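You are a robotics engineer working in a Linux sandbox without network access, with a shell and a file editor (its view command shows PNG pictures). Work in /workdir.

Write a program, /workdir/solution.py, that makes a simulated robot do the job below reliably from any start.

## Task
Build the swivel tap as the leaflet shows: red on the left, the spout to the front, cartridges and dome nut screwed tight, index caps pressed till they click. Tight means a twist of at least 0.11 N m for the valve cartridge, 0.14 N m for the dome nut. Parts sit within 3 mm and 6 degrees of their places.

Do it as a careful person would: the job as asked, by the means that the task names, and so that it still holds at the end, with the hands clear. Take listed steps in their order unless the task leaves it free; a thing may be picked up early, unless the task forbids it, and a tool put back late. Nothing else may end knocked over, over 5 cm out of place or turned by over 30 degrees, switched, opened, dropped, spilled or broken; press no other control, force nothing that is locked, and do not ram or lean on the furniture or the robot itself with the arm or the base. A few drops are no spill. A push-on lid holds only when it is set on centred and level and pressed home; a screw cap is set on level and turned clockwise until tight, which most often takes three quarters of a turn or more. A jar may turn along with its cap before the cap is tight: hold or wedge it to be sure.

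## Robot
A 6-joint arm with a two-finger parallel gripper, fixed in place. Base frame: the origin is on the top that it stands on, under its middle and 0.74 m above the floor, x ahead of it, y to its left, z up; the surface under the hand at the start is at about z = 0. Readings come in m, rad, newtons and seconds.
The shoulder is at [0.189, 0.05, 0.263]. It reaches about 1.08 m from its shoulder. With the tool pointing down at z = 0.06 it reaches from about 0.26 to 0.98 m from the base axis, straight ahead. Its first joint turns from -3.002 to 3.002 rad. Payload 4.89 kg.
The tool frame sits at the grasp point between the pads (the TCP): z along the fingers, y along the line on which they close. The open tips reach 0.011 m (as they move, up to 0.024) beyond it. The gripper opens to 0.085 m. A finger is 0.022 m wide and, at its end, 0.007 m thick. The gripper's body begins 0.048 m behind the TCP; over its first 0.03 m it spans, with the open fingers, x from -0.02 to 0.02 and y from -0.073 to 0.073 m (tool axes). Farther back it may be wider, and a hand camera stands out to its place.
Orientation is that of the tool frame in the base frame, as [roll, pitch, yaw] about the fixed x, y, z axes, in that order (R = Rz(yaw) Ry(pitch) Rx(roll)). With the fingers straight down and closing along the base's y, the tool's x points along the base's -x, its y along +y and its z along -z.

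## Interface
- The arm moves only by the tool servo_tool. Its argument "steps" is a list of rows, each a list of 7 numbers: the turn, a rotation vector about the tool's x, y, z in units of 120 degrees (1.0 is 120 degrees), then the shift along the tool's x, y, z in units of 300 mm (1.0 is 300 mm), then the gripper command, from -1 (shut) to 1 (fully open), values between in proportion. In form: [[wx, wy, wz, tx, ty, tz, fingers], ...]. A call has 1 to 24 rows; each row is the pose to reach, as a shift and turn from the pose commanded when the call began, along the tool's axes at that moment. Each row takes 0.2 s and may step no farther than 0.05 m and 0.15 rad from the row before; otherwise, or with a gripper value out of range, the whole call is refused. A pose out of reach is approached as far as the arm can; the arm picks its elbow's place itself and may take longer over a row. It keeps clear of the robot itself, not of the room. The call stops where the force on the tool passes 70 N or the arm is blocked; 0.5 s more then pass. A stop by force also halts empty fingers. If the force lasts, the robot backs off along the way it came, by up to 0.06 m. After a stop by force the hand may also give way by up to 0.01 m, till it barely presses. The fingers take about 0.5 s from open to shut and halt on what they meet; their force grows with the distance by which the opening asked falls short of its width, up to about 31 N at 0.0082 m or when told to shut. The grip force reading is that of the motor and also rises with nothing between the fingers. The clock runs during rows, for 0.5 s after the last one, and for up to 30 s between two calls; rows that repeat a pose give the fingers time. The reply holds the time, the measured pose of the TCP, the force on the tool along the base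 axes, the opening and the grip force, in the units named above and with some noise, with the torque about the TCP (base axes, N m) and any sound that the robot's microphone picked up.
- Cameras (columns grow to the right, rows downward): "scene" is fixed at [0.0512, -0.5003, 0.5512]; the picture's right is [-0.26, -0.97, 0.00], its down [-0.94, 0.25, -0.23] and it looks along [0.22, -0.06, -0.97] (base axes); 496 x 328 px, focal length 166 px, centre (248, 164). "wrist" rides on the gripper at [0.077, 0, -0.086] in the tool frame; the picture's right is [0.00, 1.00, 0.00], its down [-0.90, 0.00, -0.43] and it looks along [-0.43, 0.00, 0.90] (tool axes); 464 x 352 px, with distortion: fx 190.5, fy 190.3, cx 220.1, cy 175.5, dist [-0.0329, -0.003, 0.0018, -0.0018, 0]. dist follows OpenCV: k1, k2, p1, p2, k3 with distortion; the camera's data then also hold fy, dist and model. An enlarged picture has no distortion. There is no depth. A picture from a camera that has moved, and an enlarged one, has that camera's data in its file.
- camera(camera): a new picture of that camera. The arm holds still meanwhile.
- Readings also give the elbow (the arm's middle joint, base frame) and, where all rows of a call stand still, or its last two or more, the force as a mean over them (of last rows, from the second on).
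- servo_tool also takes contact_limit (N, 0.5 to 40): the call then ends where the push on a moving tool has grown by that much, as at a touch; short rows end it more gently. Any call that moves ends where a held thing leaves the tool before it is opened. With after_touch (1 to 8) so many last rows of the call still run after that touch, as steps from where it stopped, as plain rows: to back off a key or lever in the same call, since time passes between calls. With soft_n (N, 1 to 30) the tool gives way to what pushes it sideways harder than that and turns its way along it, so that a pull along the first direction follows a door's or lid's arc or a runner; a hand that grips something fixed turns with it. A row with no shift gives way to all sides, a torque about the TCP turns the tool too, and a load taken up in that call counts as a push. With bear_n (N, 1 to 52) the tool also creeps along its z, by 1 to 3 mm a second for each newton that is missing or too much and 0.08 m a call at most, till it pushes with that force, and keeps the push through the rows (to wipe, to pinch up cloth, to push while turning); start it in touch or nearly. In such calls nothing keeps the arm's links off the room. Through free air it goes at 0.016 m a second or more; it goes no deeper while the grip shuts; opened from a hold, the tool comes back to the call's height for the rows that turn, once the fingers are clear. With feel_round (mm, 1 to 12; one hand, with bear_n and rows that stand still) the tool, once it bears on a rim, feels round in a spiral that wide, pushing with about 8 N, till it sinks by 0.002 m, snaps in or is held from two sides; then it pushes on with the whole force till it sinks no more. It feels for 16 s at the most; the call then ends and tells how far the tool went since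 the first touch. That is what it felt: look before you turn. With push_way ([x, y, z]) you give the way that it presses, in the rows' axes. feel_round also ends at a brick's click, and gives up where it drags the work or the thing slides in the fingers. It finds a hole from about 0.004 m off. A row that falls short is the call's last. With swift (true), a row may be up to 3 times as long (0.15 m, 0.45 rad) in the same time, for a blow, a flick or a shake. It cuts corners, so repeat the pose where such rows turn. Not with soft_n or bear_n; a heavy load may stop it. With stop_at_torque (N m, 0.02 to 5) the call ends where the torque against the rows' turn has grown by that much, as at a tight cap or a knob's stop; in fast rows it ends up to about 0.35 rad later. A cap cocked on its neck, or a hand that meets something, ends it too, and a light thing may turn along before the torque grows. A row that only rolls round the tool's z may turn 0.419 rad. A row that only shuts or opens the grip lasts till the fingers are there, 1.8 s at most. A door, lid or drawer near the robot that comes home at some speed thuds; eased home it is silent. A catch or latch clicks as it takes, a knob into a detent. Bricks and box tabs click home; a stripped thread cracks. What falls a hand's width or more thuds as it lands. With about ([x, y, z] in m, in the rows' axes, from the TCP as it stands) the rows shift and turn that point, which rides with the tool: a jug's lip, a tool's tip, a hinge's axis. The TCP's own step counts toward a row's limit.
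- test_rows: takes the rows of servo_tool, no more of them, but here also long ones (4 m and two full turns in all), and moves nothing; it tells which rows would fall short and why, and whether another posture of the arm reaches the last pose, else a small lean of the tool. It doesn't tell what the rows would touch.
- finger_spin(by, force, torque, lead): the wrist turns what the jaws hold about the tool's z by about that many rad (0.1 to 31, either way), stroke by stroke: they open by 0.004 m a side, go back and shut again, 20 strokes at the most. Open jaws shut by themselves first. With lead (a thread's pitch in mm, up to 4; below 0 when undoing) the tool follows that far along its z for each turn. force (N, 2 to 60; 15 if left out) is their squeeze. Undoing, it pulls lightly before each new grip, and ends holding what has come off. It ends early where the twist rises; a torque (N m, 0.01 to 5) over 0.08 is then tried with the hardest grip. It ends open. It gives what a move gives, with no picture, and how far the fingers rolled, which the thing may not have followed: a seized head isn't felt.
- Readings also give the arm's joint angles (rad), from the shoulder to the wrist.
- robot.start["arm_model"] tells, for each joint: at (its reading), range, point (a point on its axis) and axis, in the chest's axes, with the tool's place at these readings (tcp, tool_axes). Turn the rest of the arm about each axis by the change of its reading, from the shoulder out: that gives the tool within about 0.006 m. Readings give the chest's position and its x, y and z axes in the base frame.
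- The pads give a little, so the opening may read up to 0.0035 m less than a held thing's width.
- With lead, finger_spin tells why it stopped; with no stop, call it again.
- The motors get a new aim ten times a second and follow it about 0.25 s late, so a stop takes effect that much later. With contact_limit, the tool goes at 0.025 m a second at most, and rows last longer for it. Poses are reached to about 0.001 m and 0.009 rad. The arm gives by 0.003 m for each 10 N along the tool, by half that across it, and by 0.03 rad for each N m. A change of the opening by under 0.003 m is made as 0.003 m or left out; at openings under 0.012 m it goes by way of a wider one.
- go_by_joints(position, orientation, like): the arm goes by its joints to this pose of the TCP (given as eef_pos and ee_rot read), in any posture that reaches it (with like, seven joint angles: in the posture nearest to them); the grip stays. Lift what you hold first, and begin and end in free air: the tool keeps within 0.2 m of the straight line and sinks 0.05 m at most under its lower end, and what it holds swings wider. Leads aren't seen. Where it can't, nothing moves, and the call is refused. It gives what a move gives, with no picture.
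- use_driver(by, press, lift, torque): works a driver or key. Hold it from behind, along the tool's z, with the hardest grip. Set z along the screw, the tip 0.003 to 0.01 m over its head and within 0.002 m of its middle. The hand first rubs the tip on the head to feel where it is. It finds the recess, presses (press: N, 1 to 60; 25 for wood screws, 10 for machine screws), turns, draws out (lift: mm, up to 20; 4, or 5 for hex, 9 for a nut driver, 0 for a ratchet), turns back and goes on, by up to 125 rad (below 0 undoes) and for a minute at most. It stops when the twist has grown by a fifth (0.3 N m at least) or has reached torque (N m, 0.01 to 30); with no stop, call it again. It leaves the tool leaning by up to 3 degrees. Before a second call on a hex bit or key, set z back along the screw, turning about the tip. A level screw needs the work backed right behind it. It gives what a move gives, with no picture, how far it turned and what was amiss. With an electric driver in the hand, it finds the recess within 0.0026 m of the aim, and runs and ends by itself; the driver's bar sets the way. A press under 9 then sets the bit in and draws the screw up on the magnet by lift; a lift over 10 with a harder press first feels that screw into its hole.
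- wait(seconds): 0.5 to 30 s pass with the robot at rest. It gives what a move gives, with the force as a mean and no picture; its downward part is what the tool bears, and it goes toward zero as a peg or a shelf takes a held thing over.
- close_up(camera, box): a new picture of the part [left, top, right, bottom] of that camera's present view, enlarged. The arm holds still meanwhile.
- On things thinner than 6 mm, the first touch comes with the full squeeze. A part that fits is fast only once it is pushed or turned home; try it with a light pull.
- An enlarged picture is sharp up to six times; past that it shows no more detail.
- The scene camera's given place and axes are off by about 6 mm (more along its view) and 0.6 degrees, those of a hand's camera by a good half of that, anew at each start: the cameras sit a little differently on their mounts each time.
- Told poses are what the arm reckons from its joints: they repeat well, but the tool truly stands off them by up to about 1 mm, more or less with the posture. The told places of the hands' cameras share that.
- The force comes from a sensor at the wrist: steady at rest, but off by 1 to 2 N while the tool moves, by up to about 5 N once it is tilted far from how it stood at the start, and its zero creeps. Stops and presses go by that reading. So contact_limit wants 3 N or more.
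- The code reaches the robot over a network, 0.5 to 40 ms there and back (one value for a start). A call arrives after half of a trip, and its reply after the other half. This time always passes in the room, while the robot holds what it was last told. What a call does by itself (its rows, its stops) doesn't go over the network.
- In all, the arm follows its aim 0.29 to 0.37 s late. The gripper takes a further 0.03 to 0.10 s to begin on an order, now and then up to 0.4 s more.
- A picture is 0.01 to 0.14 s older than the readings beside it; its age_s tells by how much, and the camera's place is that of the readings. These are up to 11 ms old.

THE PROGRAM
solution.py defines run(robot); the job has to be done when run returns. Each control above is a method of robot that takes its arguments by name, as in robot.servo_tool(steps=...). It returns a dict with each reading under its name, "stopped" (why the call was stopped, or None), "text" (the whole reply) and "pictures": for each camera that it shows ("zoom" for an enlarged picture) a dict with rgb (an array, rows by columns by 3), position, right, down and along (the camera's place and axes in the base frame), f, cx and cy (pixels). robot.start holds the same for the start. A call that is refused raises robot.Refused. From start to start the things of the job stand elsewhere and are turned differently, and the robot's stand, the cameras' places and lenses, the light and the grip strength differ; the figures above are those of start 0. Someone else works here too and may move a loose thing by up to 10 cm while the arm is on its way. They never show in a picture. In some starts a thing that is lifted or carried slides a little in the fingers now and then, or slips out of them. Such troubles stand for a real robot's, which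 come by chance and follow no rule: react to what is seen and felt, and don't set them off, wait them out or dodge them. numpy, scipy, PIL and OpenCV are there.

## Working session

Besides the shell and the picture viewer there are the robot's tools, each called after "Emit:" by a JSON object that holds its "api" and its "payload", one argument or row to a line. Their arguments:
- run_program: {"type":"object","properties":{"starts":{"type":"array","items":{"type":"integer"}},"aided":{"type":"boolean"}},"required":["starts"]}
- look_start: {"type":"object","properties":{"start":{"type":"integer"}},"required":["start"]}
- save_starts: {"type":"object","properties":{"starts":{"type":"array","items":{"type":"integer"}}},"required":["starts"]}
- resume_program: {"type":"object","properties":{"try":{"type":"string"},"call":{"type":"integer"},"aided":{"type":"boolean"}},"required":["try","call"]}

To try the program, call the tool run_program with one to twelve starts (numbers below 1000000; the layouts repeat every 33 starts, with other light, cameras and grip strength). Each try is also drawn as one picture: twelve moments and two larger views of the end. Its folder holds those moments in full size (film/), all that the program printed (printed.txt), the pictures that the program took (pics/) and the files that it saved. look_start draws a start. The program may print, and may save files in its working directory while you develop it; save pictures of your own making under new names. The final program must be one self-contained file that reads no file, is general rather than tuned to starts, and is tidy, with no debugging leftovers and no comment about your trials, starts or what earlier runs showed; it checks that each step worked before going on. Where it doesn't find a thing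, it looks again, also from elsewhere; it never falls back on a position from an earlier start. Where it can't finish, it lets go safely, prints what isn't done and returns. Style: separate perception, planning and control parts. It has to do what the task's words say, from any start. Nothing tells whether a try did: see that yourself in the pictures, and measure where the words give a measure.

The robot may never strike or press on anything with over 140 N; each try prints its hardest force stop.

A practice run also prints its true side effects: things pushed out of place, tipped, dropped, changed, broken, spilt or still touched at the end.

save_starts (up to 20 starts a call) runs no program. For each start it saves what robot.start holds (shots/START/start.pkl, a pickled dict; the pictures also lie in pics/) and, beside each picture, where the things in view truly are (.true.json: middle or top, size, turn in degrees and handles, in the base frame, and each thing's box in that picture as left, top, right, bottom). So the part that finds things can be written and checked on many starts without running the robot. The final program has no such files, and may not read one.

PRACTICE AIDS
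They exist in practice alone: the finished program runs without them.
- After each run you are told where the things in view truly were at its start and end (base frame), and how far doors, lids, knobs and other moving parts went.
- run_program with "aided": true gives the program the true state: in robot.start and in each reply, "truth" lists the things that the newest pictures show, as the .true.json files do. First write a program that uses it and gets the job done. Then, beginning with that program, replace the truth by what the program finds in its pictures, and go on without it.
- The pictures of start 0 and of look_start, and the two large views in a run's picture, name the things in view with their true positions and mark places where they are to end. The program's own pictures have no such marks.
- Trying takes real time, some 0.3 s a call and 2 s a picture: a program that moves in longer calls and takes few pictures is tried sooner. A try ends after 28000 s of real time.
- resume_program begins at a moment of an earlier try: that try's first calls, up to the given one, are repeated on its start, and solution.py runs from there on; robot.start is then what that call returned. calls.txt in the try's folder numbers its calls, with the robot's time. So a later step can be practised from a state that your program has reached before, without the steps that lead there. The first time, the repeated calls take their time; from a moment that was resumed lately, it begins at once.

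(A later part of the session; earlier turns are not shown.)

View /workdir/tmp/a.png

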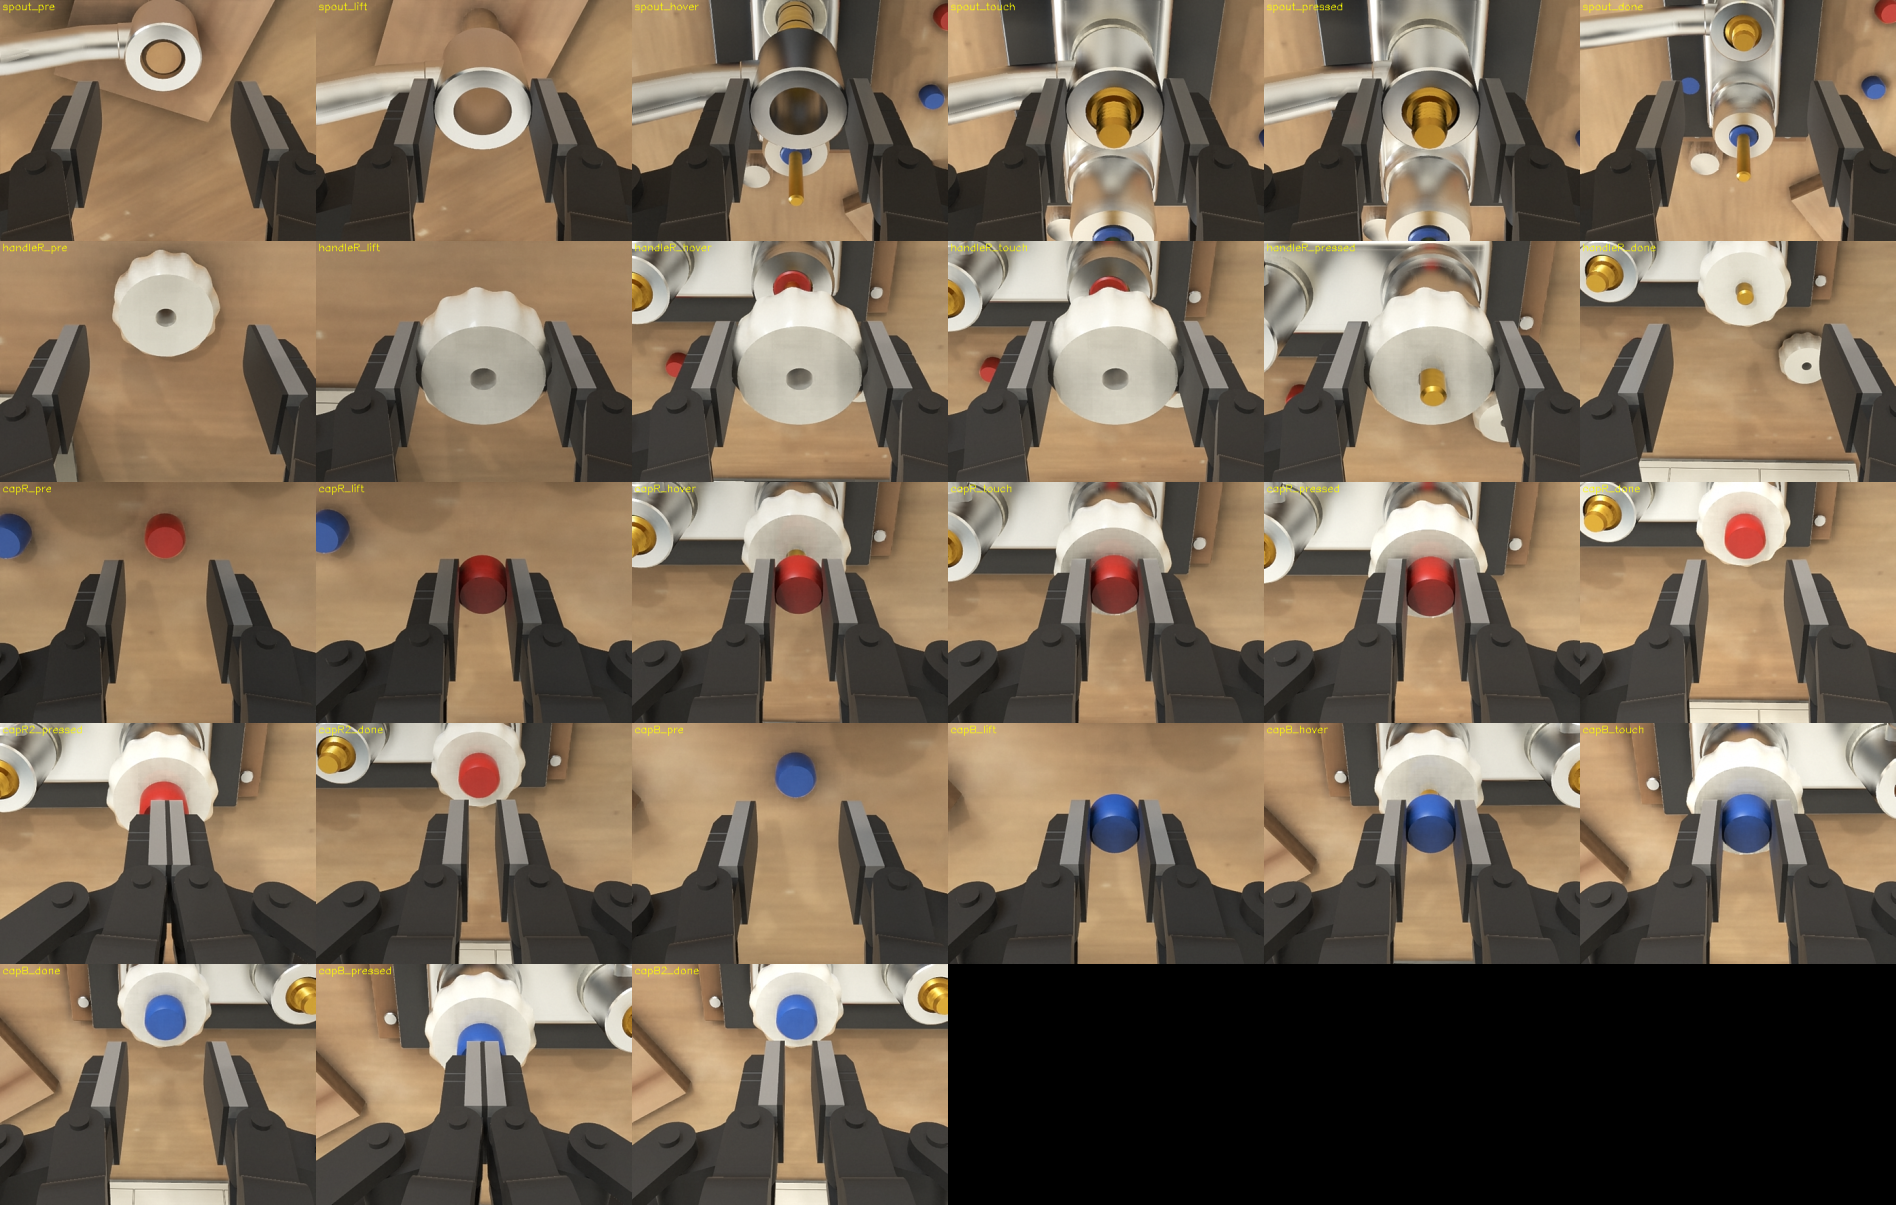

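```bash
cd /workdir; ls; ls dev tmp runs shots | head -100; cat dev/exp1.py; cat dev/vis0.py
```

```text
dev
pics
runs
shots
solution.py
start0
tmp
dev:
exp1.py
lib0.py
vis0.py

runs:
002_start1
003_start5
004_start5
005_start5
006_start5
007_start5
008_start5
009_start5
010_start5
011_start5
012_start5
013_start5

shots:
0
1
10
11
12
13
14
15
16
17
18
19
2
3
4
5
6
7
8
9

tmp:
a.png
b.png
cal1.py
cal2.py
g1.py
g2.py
g3.py
lay.py
m_scene0.png
m_scene1.png
m_wrist0.png
m_wrist1.png
mont.py
showpk.py
import numpy as np, cv2, pickle
from scipy.spatial.transform import Rotation as Rot
def down(yaw,tilt=0.0):
    """tool down, tool x (camera side) pointing along yaw; tilt: about tool y"""
    c,s=np.cos(yaw),np.sin(yaw)
    R=np.array([[c,s,0],[s,-c,0],[0,0,-1.]])
    return R@Rot.from_rotvec([0,tilt,0]).as_matrix()
class Arm:
    def __init__(s,robot):
        s.r=robot; s.grip=1.0; s.take(robot.start)
    def take(s,r):
        if 'eef_pos' in r:
            s.last=r; s.p=np.array(r['eef_pos']); s.R=Rot.from_euler('xyz',r['ee_rot']).as_matrix(); s.q=np.array(r['joint angles'])
        if 'truth' in r: s.truth=r['truth']
        return r
    def rows(s,p,R,step=0.045,turn=0.14,nmin=1):
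        d=s.R.T@(np.array(p)-s.p); w=Rot.from_matrix(s.R.T@R).as_rotvec()
        n=int(max(nmin,np.ceil(np.linalg.norm(d)/step),np.ceil(np.linalg.norm(w)/turn)))
        return [list(w*k/n/np.radians(120))+list(d*k/n/0.3)+[s.grip] for k in range(1,n+1)]
    def move(s,p,R=None,step=0.045,**kw):
        if R is None: R=s.R
        for _ in range(6):
            rows=s.rows(p,R,step)
            r=s.take(s.r.servo_tool(steps=rows[:24],**kw))
            if r['stopped']: print('STOP',r['stopped']); break
            if len(rows)<=24: break
        return r
    def zoom(s,pt,half,cam='wrist'):
        pic=s.r.camera(camera=cam)['pictures'][cam]
        return s.zoom_with(pic,pt,half,cam)
    def zoom_with(s,pic,pt,half,cam='wrist'):
        d=np.array(pt)-pic['position']; z=d@pic['along']
        u=pic['cx']+pic['f']*(d@pic['right'])/z; v=pic['cy']+pic['f']*(d@pic['down'])/z
        h=half*pic['f']/z
        H,W=pic['rgb'].shape[:2]
        box=[int(max(0,u-h*W/H)),int(max(0,v-h)),int(min(W,u+h*W/H)),int(min(H,v+h))]
        return s.take(s.r.close_up(camera=cam,box=box))['pictures']['zoom']
CAM=np.array([0.077,0,-0.086]); LOOK=np.array([-0.43,0,0.903])
def look_pose(pt,yaw,tilt,dist,lookdir=np.array([-0.1,0,1.0])):
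    R=down(yaw,tilt); l=lookdir/np.linalg.norm(lookdir)
    return np.array(pt)-R@(CAM+l*dist),R
def reach(w): 
    return 0.0108+ (np.sqrt(0.0572**2-(0.0376-(0.085-w)/2)**2)-0.0431)*0.96
class A2(Arm):
    def __init__(s,robot):
        super().__init__(robot); s.cp=s.p.copy(); s.cR=s.R.copy(); s.grip=robot.start['opening']/0.085*2-1 if robot.start['grip_force']<5 else -1; s.grip=min(1,s.grip)
    def go(s,p,R=None,step=0.04,hold=1,sync=0.5,**kw):
        if R is None: R=s.cR
        p=np.array(p,float)
        while True:
            d=s.cR.T@(p-s.cp); w=Rot.from_matrix(s.cR.T@R).as_rotvec()
            n=int(max(1,np.ceil(np.linalg.norm(d)/step),np.ceil(np.linalg.norm(w)/0.14)))
            ks=(list(range(1,n+1))+[n]*hold)[:24]
            r=s.take(s.r.servo_tool(steps=[list(w*k/n/np.radians(120))+list(d*k/n/0.3)+[s.grip] for k in ks],**kw))
            if r['stopped'] or 'bear_n' in kw:
                print('   stop:',(r['stopped'] or '')[:150])
                if 'contact_limit' in kw:
                    u=(p-s.cp)/np.linalg.norm(p-s.cp); s.cp=s.cp+u*(u@(s.p-s.cp))
                else: s.cp=s.p.copy(); s.cR=s.R.copy()
                return r
            f=ks[-1]/n
            s.cp=s.cp+s.cR@d*f; s.cR=s.cR@Rot.from_rotvec(w*f).as_matrix()
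            if f==1: break
        if sync and 'contact_limit' not in kw:
            s.cp+=sync*(s.p-s.cp); s.cR=s.cR@Rot.from_rotvec(sync*Rot.from_matrix(s.cR.T@s.R).as_rotvec()).as_matrix()
        return r
    def jaws(s,w):
        s.grip=min(1,w/0.085*2-1); return s.take(s.r.servo_tool(steps=[[0,0,0,0,0,0,s.grip]]))
    def fine(s,p):
        for k in range(4):
            e=np.array(p)-s.p
            if np.hypot(*e[:2])<0.00035: break
            s.go(s.cp+e*0.8,hold=1,sync=0)
    def say(s,tag):
        r=s.last
        extra=[l for l in r['text'].split('\n') if not l.startswith(('t:','eef_pos','ee_rot','force:','ft_t','opening','grip_force','joint','elbow','chest'))]
        print(f"{tag}: t={r['t']} p={np.round(s.p*1000,1)} F={r['force']} T={r['ft_torque']} w={r['opening']} g={r['grip_force']}",*extra)
    def inhand(s):
        return s.take(s.r.close_up(camera='wrist',box=[135,150,305,280]))['pictures']['zoom']
C=np.array([0.218,0.55005]); ST={'red':C+[0.00005,0.076],'blue':C-[0.00005,0.076],'mid':C}
def pickplace(a,pics,name,c,width,ztip,yaw,st,zbottom0,zentry,zseat,pyaw=np.pi,limit=6,carry=0.175,extra=0.012,release=True):
    c=np.array(c)+[0.0002,-0.00045]; t=ST[st]
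    a.go([a.cp[0],a.cp[1],0.19]); a.jaws(width+extra); a.go([*c,0.19],down(yaw)); z=ztip+reach(width)
    a.go([*c,z+0.04]); a.fine([*c,z+0.04]); pics[name+'_pre']=a.inhand()
    a.go([a.cp[0],a.cp[1],z],step=0.005,contact_limit=6); a.jaws(0); a.say(name+' shut'); zb=a.p[2]-zbottom0
    a.go([*c,z+0.045],step=0.005,contact_limit=20); a.say(' lift'); pics[name+'_lift']=a.inhand()
    a.go([*c,carry]); a.go([*t,carry],down(pyaw))
    a.go([*t,zentry+zb+0.005]); a.fine([*t,zentry+zb+0.005]); a.say(' hover'); pics[name+'_hover']=a.inhand()
    a.go([a.cp[0],a.cp[1],zseat+zb-0.004],step=0.002,contact_limit=limit); a.say(' touch'); print('   bottom at',round(a.p[2]-zb,4),'seat',zseat); pics[name+'_touch']=a.inhand()
    if release:
        a.jaws(width+0.01); a.say(' open'); a.go([a.cp[0],a.cp[1],0.17]); pics[name+'_done']=a.inhand()
    pickle.dump(pics,open('p.pkl','wb'))
    return zb
import numpy as np, cv2, pickle
from scipy.ndimage import map_coordinates, gaussian_filter
def project(pic,P):
    d=np.asarray(P,float)-pic['position']
    z=d@pic['along']; x=d@pic['right']/z; y=d@pic['down']/z
    if 'dist' in pic:
        k1,k2,p1,p2,k3=pic['dist']; r2=x*x+y*y; s=1+k1*r2+k2*r2**2+k3*r2**3
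        x,y=x*s+2*p1*x*y+p2*(r2+2*x*x), y*s+p1*(r2+2*y*y)+2*p2*x*y
    return np.stack([pic['cx']+pic['f']*x,pic['cy']+pic.get('fy',pic['f'])*y],-1)
def ray(pic,u,v):
    x=(u-pic['cx'])/pic['f']; y=(v-pic['cy'])/pic.get('fy',pic['f'])
    return pic['right']*x+pic['down']*y+pic['along']
def onz(pic,u,v,z):
    d=ray(pic,u,v); return pic['position']+d*(z-pic['position'][2])/d[2]
def ortho(pic,c,half,res,ex=(1,0,0),ey=(0,1,0)):
    n=int(round(half/res)); g=np.arange(-n,n+1)*res
    P=np.array(c)+g[None,:,None]*np.array(ex)-g[:,None,None]*np.array(ey)
    uv=project(pic,P).astype(np.float32)-0.5
    return cv2.remap(pic['rgb'],uv[...,0],uv[...,1],cv2.INTER_CUBIC)
def grid(im,half,res,step=0.005):
    im=im[:,:,::-1].copy(); n=im.shape[0]//2
    for k in range(-int(half/step),int(half/step)+1):
        p=int(round(n+k*step/res)); o=im.copy()
        cv2.line(o,(p,0),(p,im.shape[0]),(0,255,0),1); cv2.line(o,(0,p),(im.shape[1],p),(0,255,0),1)
        im=cv2.addWeighted(o,0.35 if k%2==0 else 0.12,im,0.65 if k%2==0 else 0.88,0)
        if k%2==0:
            cv2.putText(im,str(int(round(k*step*1000))),(p+1,10),0,0.35,(255,255,0),1); cv2.putText(im,str(int(round(-k*step*1000))),(0,p-1),0,0.35,(255,255,0),1)
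    return im
from scipy.spatial.transform import Rotation as Rot
CR=Rot.from_euler('xyz',[-0.4446,0,np.pi/2]).as_matrix()
def fix(pic,x=np.array([-2.71,-2.6,0.55,4.1,-3,4.7])):
    C=np.stack([pic['right'],pic['down'],pic['along']],1); Tl=C@CR.T
    C2=Tl@Rot.from_rotvec(x[3:6]/1000).as_matrix()@Tl.T@C
    return {**pic,'position':pic['position']+Tl@x[:3]/1000,'right':C2[:,0],'down':C2[:,1],'along':C2[:,2]}
```

```bash
cd /workdir; cat solution.py | tail -120; cat tmp/cal1.py; ls shots/5 shots/5/pics; cat shots/5/pics/*.true.json | head -c 5000
```

```text
import numpy as np, cv2, pickle
from scipy.spatial.transform import Rotation as Rot
def down(yaw,tilt=0.0):
    """tool down, tool x (camera side) pointing along yaw; tilt: about tool y"""
    c,s=np.cos(yaw),np.sin(yaw)
    R=np.array([[c,s,0],[s,-c,0],[0,0,-1.]])
    return R@Rot.from_rotvec([0,tilt,0]).as_matrix()
class Arm:
    def __init__(s,robot):
        s.r=robot; s.grip=1.0; s.take(robot.start)
    def take(s,r):
        if 'eef_pos' in r:
            s.last=r; s.p=np.array(r['eef_pos']); s.R=Rot.from_euler('xyz',r['ee_rot']).as_matrix(); s.q=np.array(r['joint angles'])
        if 'truth' in r: s.truth=r['truth']
        return r
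    def rows(s,p,R,step=0.045,turn=0.14,nmin=1):
        d=s.R.T@(np.array(p)-s.p); w=Rot.from_matrix(s.R.T@R).as_rotvec()
        n=int(max(nmin,np.ceil(np.linalg.norm(d)/step),np.ceil(np.linalg.norm(w)/turn)))
        return [list(w*k/n/np.radians(120))+list(d*k/n/0.3)+[s.grip] for k in range(1,n+1)]
    def move(s,p,R=None,step=0.045,**kw):
        if R is None: R=s.R
        for _ in range(6):
            rows=s.rows(p,R,step)
            r=s.take(s.r.servo_tool(steps=rows[:24],**kw))
            if r['stopped']: print('STOP',r['stopped']); break
            if len(rows)<=24: break
        return r
    def zoom(s,pt,half,cam='wrist'):
        pic=s.r.camera(camera=cam)['pictures'][cam]
        return s.zoom_with(pic,pt,half,cam)
    def zoom_with(s,pic,pt,half,cam='wrist'):
        d=np.array(pt)-pic['position']; z=d@pic['along']
        u=pic['cx']+pic['f']*(d@pic['right'])/z; v=pic['cy']+pic['f']*(d@pic['down'])/z
        h=half*pic['f']/z
        H,W=pic['rgb'].shape[:2]
        box=[int(max(0,u-h*W/H)),int(max(0,v-h)),int(min(W,u+h*W/H)),int(min(H,v+h))]
        return s.take(s.r.close_up(camera=cam,box=box))['pictures']['zoom']
CAM=np.array([0.077,0,-0.086]); LOOK=np.array([-0.43,0,0.903])
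def look_pose(pt,yaw,tilt,dist,lookdir=np.array([-0.1,0,1.0])):
    R=down(yaw,tilt); l=lookdir/np.linalg.norm(lookdir)
    return np.array(pt)-R@(CAM+l*dist),R
def reach(w): 
    return 0.0108+ (np.sqrt(0.0572**2-(0.0376-(0.085-w)/2)**2)-0.0431)*0.96
class A2(Arm):
    def __init__(s,robot):
        super().__init__(robot); s.cp=s.p.copy(); s.cR=s.R.copy(); s.grip=robot.start['opening']/0.085*2-1 if robot.start['grip_force']<5 else -1; s.grip=min(1,s.grip)
    def go(s,p,R=None,step=0.04,hold=1,sync=0.5,**kw):
        if R is None: R=s.cR
        p=np.array(p,float)
        while True:
            d=s.cR.T@(p-s.cp); w=Rot.from_matrix(s.cR.T@R).as_rotvec()
            n=int(max(1,np.ceil(np.linalg.norm(d)/step),np.ceil(np.linalg.norm(w)/0.14)))
            ks=(list(range(1,n+1))+[n]*hold)[:24]
            r=s.take(s.r.servo_tool(steps=[list(w*k/n/np.radians(120))+list(d*k/n/0.3)+[s.grip] for k in ks],**kw))
            if r['stopped'] or 'bear_n' in kw:
                print('   stop:',(r['stopped'] or '')[:150])
                if 'contact_limit' in kw:
                    u=(p-s.cp)/np.linalg.norm(p-s.cp); s.cp=s.cp+u*(u@(s.p-s.cp))
                else: s.cp=s.p.copy(); s.cR=s.R.copy()
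                return r
            f=ks[-1]/n
            s.cp=s.cp+s.cR@d*f; s.cR=s.cR@Rot.from_rotvec(w*f).as_matrix()
            if f==1: break
        if sync and 'contact_limit' not in kw:
            s.cp+=sync*(s.p-s.cp); s.cR=s.cR@Rot.from_rotvec(sync*Rot.from_matrix(s.cR.T@s.R).as_rotvec()).as_matrix()
        return r
    def jaws(s,w):
        s.grip=min(1,w/0.085*2-1); return s.take(s.r.servo_tool(steps=[[0,0,0,0,0,0,s.grip]]))
    def fine(s,p):
        for k in range(4):
            e=np.array(p)-s.p
            if np.hypot(*e[:2])<0.00035: break
            s.go(s.cp+e*0.8,hold=1,sync=0)
    def say(s,tag):
        r=s.last
        extra=[l for l in r['text'].split('\n') if not l.startswith(('t:','eef_pos','ee_rot','force:','ft_t','opening','grip_force','joint','elbow','chest'))]
        print(f"{tag}: t={r['t']} p={np.round(s.p*1000,1)} F={r['force']} T={r['ft_torque']} w={r['opening']} g={r['grip_force']}",*extra)
    def inhand(s):
        return s.take(s.r.close_up(camera='wrist',box=[135,150,305,280]))['pictures']['zoom']
C=np.array([0.218,0.55005]); ST={'red':C+[0.00005,0.076],'blue':C-[0.00005,0.076],'mid':C}
def pickplace(a,pics,name,c,width,ztip,yaw,st,zbottom0,zentry,zseat,pyaw=np.pi,limit=6,carry=0.175,extra=0.012,release=True):
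    c=np.array(c)+[0.0002,-0.00045]; t=ST[st]
    a.go([a.cp[0],a.cp[1],0.19]); a.jaws(width+extra); a.go([*c,0.19],down(yaw)); z=ztip+reach(width)
    a.go([*c,z+0.04]); a.fine([*c,z+0.04]); pics[name+'_pre']=a.inhand()
    a.go([a.cp[0],a.cp[1],z],step=0.005,contact_limit=6); a.jaws(0); a.say(name+' shut'); zb=a.p[2]-zbottom0
    a.go([*c,z+0.045],step=0.005,contact_limit=20); a.say(' lift'); pics[name+'_lift']=a.inhand()
    a.go([*c,carry]); a.go([*t,carry],down(pyaw))
    a.go([*t,zentry+zb+0.005]); a.fine([*t,zentry+zb+0.005]); a.say(' hover'); pics[name+'_hover']=a.inhand()
    a.go([a.cp[0],a.cp[1],zseat+zb-0.004],step=0.002,contact_limit=limit); a.say(' touch'); print('   bottom at',round(a.p[2]-zb,4),'seat',zseat); pics[name+'_touch']=a.inhand()
    if release:
        a.jaws(width+0.01); a.say(' open'); a.go([a.cp[0],a.cp[1],0.17]); pics[name+'_done']=a.inhand()
    pickle.dump(pics,open('p.pkl','wb'))
    return zb
def press(a,pics,name,zb,seat,limits):
    for L in limits:
        r=a.go([a.cp[0],a.cp[1],seat+zb-0.010],step=0.001,contact_limit=L); a.say(f'  press{L}'); print('   bottom at',round(a.p[2]-zb,4),'seat',seat)
    pics[name+'_pressed']=a.inhand()
def let(a,pics,name,w):
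    a.jaws(w+0.01); a.say(' open'); a.go([a.cp[0],a.cp[1],0.19]); pics[name+'_done']=a.inhand(); pickle.dump(pics,open('p.pkl','wb'))
def run(robot):
    a=A2(robot); pics={}
    zb=pickplace(a,pics,'spout',[0.40159,0.20464],0.036,0.047,np.radians(-127+360-90),'mid',0.018,0.116,0.067,release=False,carry=0.19,pyaw=np.pi/2+0.0001)
    press(a,pics,'spout',zb,0.067,[12]); let(a,pics,'spout',0.036)
    ST['red']=ST['red']+[0.0015,0.0015]
    zb=pickplace(a,pics,'handleR',[0.43141,0.81059],0.045,0.004,np.pi,'red',0.0,0.132,0.099,release=False,carry=0.19)
    ST['red']=ST['red']-[0.0015,0.0015]
    a.take(robot.servo_tool(steps=[[0,0,0,0,0,0,-1]]*3,bear_n=10,feel_round=4)); a.say('feel'); print('   bottom at',round(a.p[2]-zb,4)); a.cp=a.p.copy(); a.cR=a.R.copy()
    press(a,pics,'handleR',zb,0.099,[12]); let(a,pics,'handleR',0.045)
    zb=pickplace(a,pics,'handleB',[0.343,0.684],0.045,0.004,np.pi,'blue',0.0,0.132,0.099,release=False,carry=0.19,limit=12)
    let(a,pics,'handleB',0.045)
    zb=pickplace(a,pics,'capR',[0.33704,0.5275],0.019,0.002,np.pi,'red',0.0,0.132,0.123,release=False,carry=0.19)
    press(a,pics,'capR',zb,0.123,[12,20,30]); let(a,pics,'capR',0.019)
    a.jaws(0.002)
    a.go([*ST['red'],0.17]); press(a,pics,'capR2',0.0243+0.013,0.118,[5,12,20,30,40]); let(a,pics,'capR2',0.0)
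    zb=pickplace(a,pics,'capB',[0.338,0.453],0.019,0.002,np.pi,'blue',0.0,0.132,0.123,release=False,carry=0.19)
    let(a,pics,'capB',0.019); a.jaws(0.002)
    a.go([*ST['blue'],0.17]); press(a,pics,'capB',0.0243+0.013,0.118,[5,12,20,30,40]); let(a,pics,'capB2',0.0)
import sys; sys.path[:0]=['/workdir/dev','/workdir/tmp']
from vis0 import *; from mont import mont
from scipy.spatial.transform import Rotation as Rot
from scipy.optimize import least_squares
P=pickle.load(open('runs/007_start5/cal5.pkl','rb'))
def sample(img,uv):
    uv=(uv-0.5).astype(np.float32)
    return cv2.remap(img,uv[...,0],uv[...,1],cv2.INTER_LINEAR,borderMode=cv2.BORDER_CONSTANT,borderValue=np.nan)
def edges(pic,feat,c,r,w,n=72):
    a=np.arange(n)*2*np.pi/n; e=np.stack([np.cos(a),np.sin(a),0*a],1)
    t=np.linspace(-w,w,61)
    Pt=np.array(c)+e[:,None]*(r+t)[None,:,None]
    S=sample(feat,project(pic,Pt))
    G=-np.gradient(gaussian_filter(S,(0,5)),axis=1)
    ok=np.isfinite(G).all(1); G=np.nan_to_num(G)
    k=np.clip(G.argmax(1),1,59); i=np.arange(n)
    d=0.5*(G[i,k-1]-G[i,k+1])/(G[i,k-1]-2*G[i,k]+G[i,k+1]-1e-9)
    rr=r+t[k]+np.clip(d,-1,1)*(t[1]-t[0])
    return (np.array(c)+e*rr[:,None])[ok]
def fitc(pts):
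    c=pts[:,:2].mean(0)
    f=least_squares(lambda x:(np.hypot(*(pts[:,:2]-x[:2]).T)-x[2])*1000,[*c,0.008],loss='cauchy',f_scale=0.4,x_scale=1e-3)
    return f.x,(np.abs(f.fun)<0.5).mean()
obs=[]
for i in range(21):
    pic=P[f'body{i}']; im=pic['rgb'].astype(np.float32); R,G,B=im[...,0],im[...,1],im[...,2]
    for j,(feat,c,r) in enumerate([(R-(G+B)/2,[0.174,0.6305,0.032],0.008),(B-(R+G)/2,[0.1748,0.4765,0.032],0.008)]):
        c=np.array(c); ok=True
        # coarse
        o=ortho({**pic,'rgb':feat},c,0.02,0.0005); o=cv2.GaussianBlur(o,(0,0),8); v,u=np.unravel_index(o.argmax(),o.shape)
        c[:2]+=np.array([u-40,40-v])*0.0005
        for w in(0.003,0.0015):
            pts=edges(pic,feat,c,r,w)
            if len(pts)<60: ok=False;break
            x,q=fitc(pts); c[:2]=x[:2]
        if ok and q>0.9 and abs(x[2]-r)<0.001:
            obs.append((i,j,project(pic,c),x[2]))
def solve(mode,idx=None,extra=False):
    O=[o for o in obs if idx is None or o[0] in idx]
    def res(x):
        out=[]
        for i,j,uv,r in O:
            pic=P[f'body{i}']; fp=P[f'full{i}']
            if mode=='cam': C=np.stack([pic['right'],pic['down'],pic['along']],1); pos=pic['position']
            else:
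                C=fp['R']@Rot.from_euler('xyz',[-0.4446,0,np.pi/2]).as_matrix(); pos=fp['p']+fp['R']@[0.0768,0,-0.0862]
                if mode=='mix': C=np.stack([pic['right'],pic['down'],pic['along']],1); pos=fp['p']+C@Rot.from_euler('xyz',[-0.4446,0,np.pi/2]).as_matrix().T@[0.0768,0,-0.0862]
            Tl=C@Rot.from_euler('xyz',[-0.4446,0,np.pi/2]).as_matrix().T
            pos=pos+Tl@x[:3]/1000; C2=Tl@Rot.from_rotvec(x[3:6]/1000).as_matrix()@Tl.T@C
            if extra: C2=Rot.from_rotvec([x[10]/1000,x[11]/1000,0]).as_matrix()@C2
            d=C2@[(uv[0]-pic['cx'])/pic['f'],(uv[1]-pic['cy'])/pic['f'],1]
            p=pos+d*(0.032-pos[2])/d[2]
            out.append(p[:2]*1000-x[6+2*j:8+2*j])
        return np.ravel(out)
    f=least_squares(res,np.zeros(12 if extra else 10))
    print(mode,np.round(f.x,2),'rms',np.round(f.fun.std(),3),'dist',np.round(np.linalg.norm(f.x[6:8]-f.x[8:10]),2))
    return f,O
for m in['cam','eef','mix']:
    f,O=solve(m); solve(m,extra=True)
f,O=solve('cam')
for o,r in zip(O,f.fun.reshape(-1,2)): print(o[0],o[1],np.round(r,2),end='; ')
print()
for idx in[range(6),range(6,11),range(11),range(11,16),range(16,21),[0,2,5,8],[0,2,5]]: solve('cam',list(idx))
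shots/5:
pics
start.pkl

shots/5/pics:
000_scene.json
000_scene.png
000_scene.true.json
000_wrist.json
000_wrist.png
000_wrist.true.json
{"time_s": 0.0, "things": [{"name": "base ring", "centre": [0.113, 0.356, 0.005], "size": [0.048, 0.048, 0.01], "yaw": 105.0, "tilt": 0, "foot_top_z": [0.0, 0.01], "box": [275, 181, 288, 194]}, {"name": "valve shroud", "centre": [0.137, 0.67, 0.015], "size": [0.042, 0.042, 0.03], "yaw": 118.0, "tilt": 0, "foot_top_z": [0.0, 0.03], "box": [192, 195, 205, 206]}, {"name": "fluted handle", "centre": [0.432, 0.811, 0.012], "size": [0.046, 0.046, 0.024], "yaw": -98.0, "tilt": 0, "foot_top_z": [0.0, 0.024], "box": [147, 131, 160, 143]}, {"name": "base ring", "centre": [0.355, 0.792, 0.005], "size": [0.048, 0.048, 0.01], "yaw": -119.0, "tilt": 0, "foot_top_z": [0.0, 0.01], "box": [154, 149, 167, 160]}, {"name": "valve shroud", "centre": [0.404, 0.509, 0.015], "size": [0.042, 0.042, 0.03], "yaw": 26.0, "tilt": 0, "foot_top_z": [0.0, 0.03], "box": [221, 122, 232, 134]}, {"name": "fluted handle", "centre": [0.343, 0.684, 0.012], "size": [0.046, 0.046, 0.024], "yaw": 37.0, "tilt": 0, "foot_top_z": [0.0, 0.024], "box": [181, 145, 193, 157]}, {"name": "bearing ring", "centre": [0.162, 0.81, 0.005], "size": [0.038, 0.038, 0.009], "yaw": 152.0, "tilt": 0, "foot_top_z": [0.0, 0.009], "box": [156, 198, 167, 208]}, {"name": "swivel spout", "centre": [0.364, 0.155, 0.048], "size": [0.036, 0.159, 0.061], "yaw": -37.0, "tilt": 1, "foot_top_z": [0.015, 0.08], "box": [293, 104, 333, 124]}, {"name": "valve cartridge", "centre": [0.359, 0.272, 0.041], "size": [0.027, 0.027, 0.07], "yaw": -58.0, "tilt": 0, "foot_top_z": [0.006, 0.076], "box": [281, 117, 288, 128]}, {"name": "index cap", "centre": [0.338, 0.527, 0.006], "size": [0.019, 0.019, 0.013], "yaw": -71.0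, "tilt": 0, "foot_top_z": [0.0, 0.013]}, {"name": "valve cartridge", "centre": [0.33, 0.318, 0.041], "size": [0.027, 0.027, 0.07], "yaw": -58.0, "tilt": 0, "foot_top_z": [0.006, 0.076], "box": [273, 126, 279, 136]}, {"name": "index cap", "centre": [0.338, 0.453, 0.006], "size": [0.019, 0.019, 0.013], "yaw": -82.0, "tilt": 0, "foot_top_z": [0.0, 0.013]}, {"name": "dome nut", "centre": [0.181, 0.373, 0.01], "size": [0.034, 0.034, 0.02], "yaw": -126.0, "tilt": 0, "foot_top_z": [0.0, 0.021], "box": [268, 167, 277, 176]}, {"name": "peg stand", "centre": [0.37, 0.255, 0.027], "size": [0.22, 0.1, 0.053], "yaw": -58.0, "tilt": 0, "foot_top_z": [0.0, 0.053], "box": [261, 98, 313, 149]}, {"name": "leaflet", "centre": [0.588, 0.545, 0.133], "size": [0.42, 0.193, 0.265], "yaw": -91.0, "tilt": 0, "foot_top_z": [0.0, 0.265], "box": [124, 16, 262, 122]}]}{"time_s": 0.0, "things": [{"name": "base ring", "centre": [0.113, 0.356, 0.005], "size": [0.048, 0.048, 0.01], "yaw": 105.0, "tilt": 0, "foot_top_z": [0.0, 0.01], "box": [222, -6, 249, 29]}, {"name": "valve shroud", "centre": [0.137, 0.67, 0.015], "size": [0.042, 0.042, 0.03], "yaw": 118.0, "tilt": 0, "foot_top_z": [0.0, 0.03], "box": [387, 16, 426, 48]}, {"name": "fluted handle", "centre": [0.432, 0.811, 0.012], "size": [0.046, 0.046, 0.024], "yaw": -98.0, "tilt": 0, "foot_top_z": [0.0, 0.024], "box": [402, 168, 427, 188]}, {"name": "base ring", "centre": [0.355, 0.792, 0.005], "size": [0.048, 0.048, 0.01], "yaw": -119.0, "tilt": 0, "foot_top_z": [0.0, 0.01], "box": [406, 136, 429, 157]}, {"name": "valve shroud", "centre": [0.404, 0.509, 0.015], "size": [0.042, 0.042, 0.03], "yaw": 26.0, "tilt": 0, "foot_top_z": [0.0, 0.03], "box": [288, 156, 309, 178]}, {"name": "fluted handle", "centre": [0.343, 0.684, 0.012], "size": [0.046, 0.046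, 0.024], "yaw": 37.0, "tilt": 0, "foot_top_z": [0.0, 0.024], "box": [366, 130, 392, 153]}, {"name": "bearing ring", "centre": [0.162, 0.81, 0.005], "size": [0.038, 0.038, 0.009], "yaw": 152.0, "tilt": 0, "foot_top_z": [0.0, 0.009], "box": [447, 42, 470, 68]}, {"name": "swivel spout", "centre": [0.364, 0.155, 0.048], "size": [0.036, 0.159, 0.061], "yaw": -37.0, "tilt": 1, "foot_top_z": [0.015, 0.08], "box": [99, 129, 174, 181]}, {"name": "valve cartridge", "centre": [0.359, 0.272, 0.041], "size": [0.027, 0.027, 0.07], "yaw": -58.0, "tilt": 0, "foot_top_z": [0.006, 0.076], "box": [188, 143, 200, 160]}, {"name": "index cap", "centre": [0.338, 0.527, 0.006], "size": [0.019, 0.019, 0.013], "yaw": -71.0, "tilt": 0, "foot_top_z": [0.0, 0.013], "box": [305, 133, 315, 143]}, {"name": "valve cartridge", "centre": [0.33, 0.318, 0.041], "size": [0.027, 0.027, 0.07], "yaw": -58.0, "tilt": 0, "foot_top_z": [0.006, 0.076], "box": [209, 130, 222, 145]}, {"name": "index cap", "centre": [0.338, 0.453, 0.006], "size": [0.019, 0.019, 0.013], "yaw": -82.0, "tilt": 0, "foot_top_z": [0.0, 0.013], "box": [271, 133, 281, 142]}, {"name": "dome nut", "centre": [0.181, 0.373, 0.01], "size": [0.034, 0.034, 0.02], "yaw": -126.0, "tilt": 0, "foot_top_z": [0.0, 0.021], "box": [234, 45, 254, 67]}, {"name": "peg stand", "centre": [0.37, 0.255, 0.027], "size": [0.22, 0.1, 0.053], "yaw": -58.0, "tilt": 0, "foot_top_z": [0.0, 0.053], "box": [135, 105, 241, 193]}, {"name": "leaflet", "centre": [0.588, 0.545, 0.133], "size": [0.42, 0.193, 0.265], 
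```

```bash
cd /workdir; cat tmp/mont.py; cat tmp/lay.py; python3 - <<'E'
import pickle
s=pickle.load(open('shots/5/start.pkl','rb'))
print(s.keys())
for k,v in s.items():
    if k not in('pictures','text'): print(k,v)
for k,p in s['pictures'].items(): print(k,{a:(b if a!='rgb' else b.shape) for a,b in p.items()})
print(s.get('text'))
E
```

```text
import sys, cv2, numpy as np
def mont(files,out,cols=3,scale=1.0,label=True):
    ims=[cv2.imread(f) if isinstance(f,str) else f for f in files]
    ims=[cv2.resize(i,None,fx=scale,fy=scale,interpolation=cv2.INTER_CUBIC if scale>1 else cv2.INTER_AREA) for i in ims]
    h=max(i.shape[0] for i in ims); w=max(i.shape[1] for i in ims)
    rows=(len(ims)+cols-1)//cols
    M=np.zeros((rows*h,cols*w,3),np.uint8)
    for k,i in enumerate(ims):
        if label and isinstance(files[k],str): cv2.putText(i,files[k].split('/')[-1][:-4],(3,14),0,0.45,(0,255,255),1)
        M[k//cols*h:k//cols*h+i.shape[0],k%cols*w:k%cols*w+i.shape[1]]=i
    cv2.imwrite(out,M)
if __name__=='__main__':
    mont(sys.argv[4:],sys.argv[1],int(sys.argv[2]),float(sys.argv[3]))
import sys; sys.path[:0]=['/workdir/dev','/workdir/tmp']
from vis0 import *; from mont import mont
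import json
ims=[]
for s in range(20):
    d=pickle.load(open(f'shots/{s}/start.pkl','rb'))
    T={}
    for c in ['scene','wrist']:
        for t in json.load(open(f'shots/{s}/pics/000_{c}.true.json'))['things']: T[(t['name'],tuple(t['centre']))]=t
    c=np.mean([k[1] for k in T if 'ring' in k[0] or 'handle' in k[0] or 'shroud' in k[0] or 'nut' in k[0]],0); c[2]=0.032
    ims.append(ortho(d['pictures']['scene'],c,0.45,0.0025)[:,:,::-1].copy())
    cv2.putText(ims[-1],str(s),(5,25),0,1,(0,255,255),2)
mont(ims,'tmp/a.png',5)
dict_keys(['stopped', 'text', 't', 'eef_pos', 'ee_rot', 'force', 'ft_torque', 'opening', 'grip_force', 'joint angles', 'elbow', 'chest position', 'chest axes', 'pictures', 'arm_model'])
stopped None
t 0.0
eef_pos [0.3057, 0.3326, 0.3328]
ee_rot [3.142, 0.0, -3.142]
force [0.0, 0.0, 0.0]
ft_torque [0.0, 0.0, 0.0]
opening 0.0851
grip_force 0.0
joint angles [0.606, -0.206, 0.0, 2.046, 1.84, 1.571, 0.606]
elbow [-0.0149, -0.044, 0.679]
chest position [-0.0, -0.0001, 0.263]
chest axes [[1.0, -0.0004, 0.0], [0.0004, 1.0, 0.0], [0.0, 0.0, 1.0]]
arm_model {'at': [0.60528, -0.2056, 0.0, 2.045, 1.8394, 1.5708, 0.60528], 'range': [[-2.96706, 2.96706], [-1.65806, 1.95477], [0.0, 0.0], [0.03491, 2.86234], [-1.15192, 4.76475], [-2.96706, 2.96706], [-3.05433, 3.05433]], 'point': [[0.06, 0.0, 0.0], [-0.0185, 0.1135, 0.0], [-0.0185, 0.1135, 0.0], [-0.0154, -0.0436, 0.4161], [0.2954, 0.1714, 0.312], [0.2232, 0.2759, 0.312], [0.3054, 0.3328, 0.212]], 'axis': [[0.0, 0.0, 1.0], [-0.569, 0.8223, 0.0], [0.0, 0.0, 0.0], [-0.569, 0.8223, 0.0], [0.569, -0.8223, 0.0], [-0.8223, -0.569, 0.0001], [-0.0001, 0.0, -1.0]], 'slides': [False, False, False, False, False, False, False], 'tcp': [0.3054, 0.3328, 0.07], 'tool_axes': [[-1.0, -0.0001, 0.0001], [-0.0001, 1.0, 0.0], [-0.0001, 0.0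, -1.0]]}
scene {'position': array([0.0514, 0.4997, 0.7112]), 'right': array([-0.2337, -0.9723,  0.    ]), 'down': array([-0.9394,  0.2258, -0.2579]), 'along': array([ 0.2507, -0.0603, -0.9662]), 'f': 185.3, 'cx': 248.0, 'cy': 164.0, 'age_s': 0.083, 'rgb': (328, 496, 3)}
wrist {'position': array([0.2286, 0.3331, 0.4192]), 'right': array([-0.001 ,  1.    ,  0.0011]), 'down': array([9.030e-01, 4.000e-04, 4.296e-01]), 'along': array([ 0.4296,  0.0015, -0.903 ]), 'f': 190.5, 'cx': 220.1, 'cy': 175.5, 'fy': 190.3, 'dist': array([-0.0329, -0.003 ,  0.0018, -0.0018,  0.    ]), 'model': 'radial', 'age_s': 0.023, 'rgb': (352, 464, 3)}
t: 0.0
eef_pos: [0.3057, 0.3326, 0.3328]
ee_rot: [3.142, 0.0, -3.142]
force: [0.0, 0.0, 0.0]
ft_torque: [0.0, 0.0, 0.0]
opening: 0.0851
grip_force: 0.0
joint angles: [0.606, -0.206, 0.0, 2.046, 1.84, 1.571, 0.606]
elbow: [-0.0149, -0.044, 0.679]
chest position: [-0.0, -0.0001, 0.263]
chest axes: [[1.0, -0.0004, 0.0], [0.0004, 1.0, 0.0], [0.0, 0.0, 1.0]]
```

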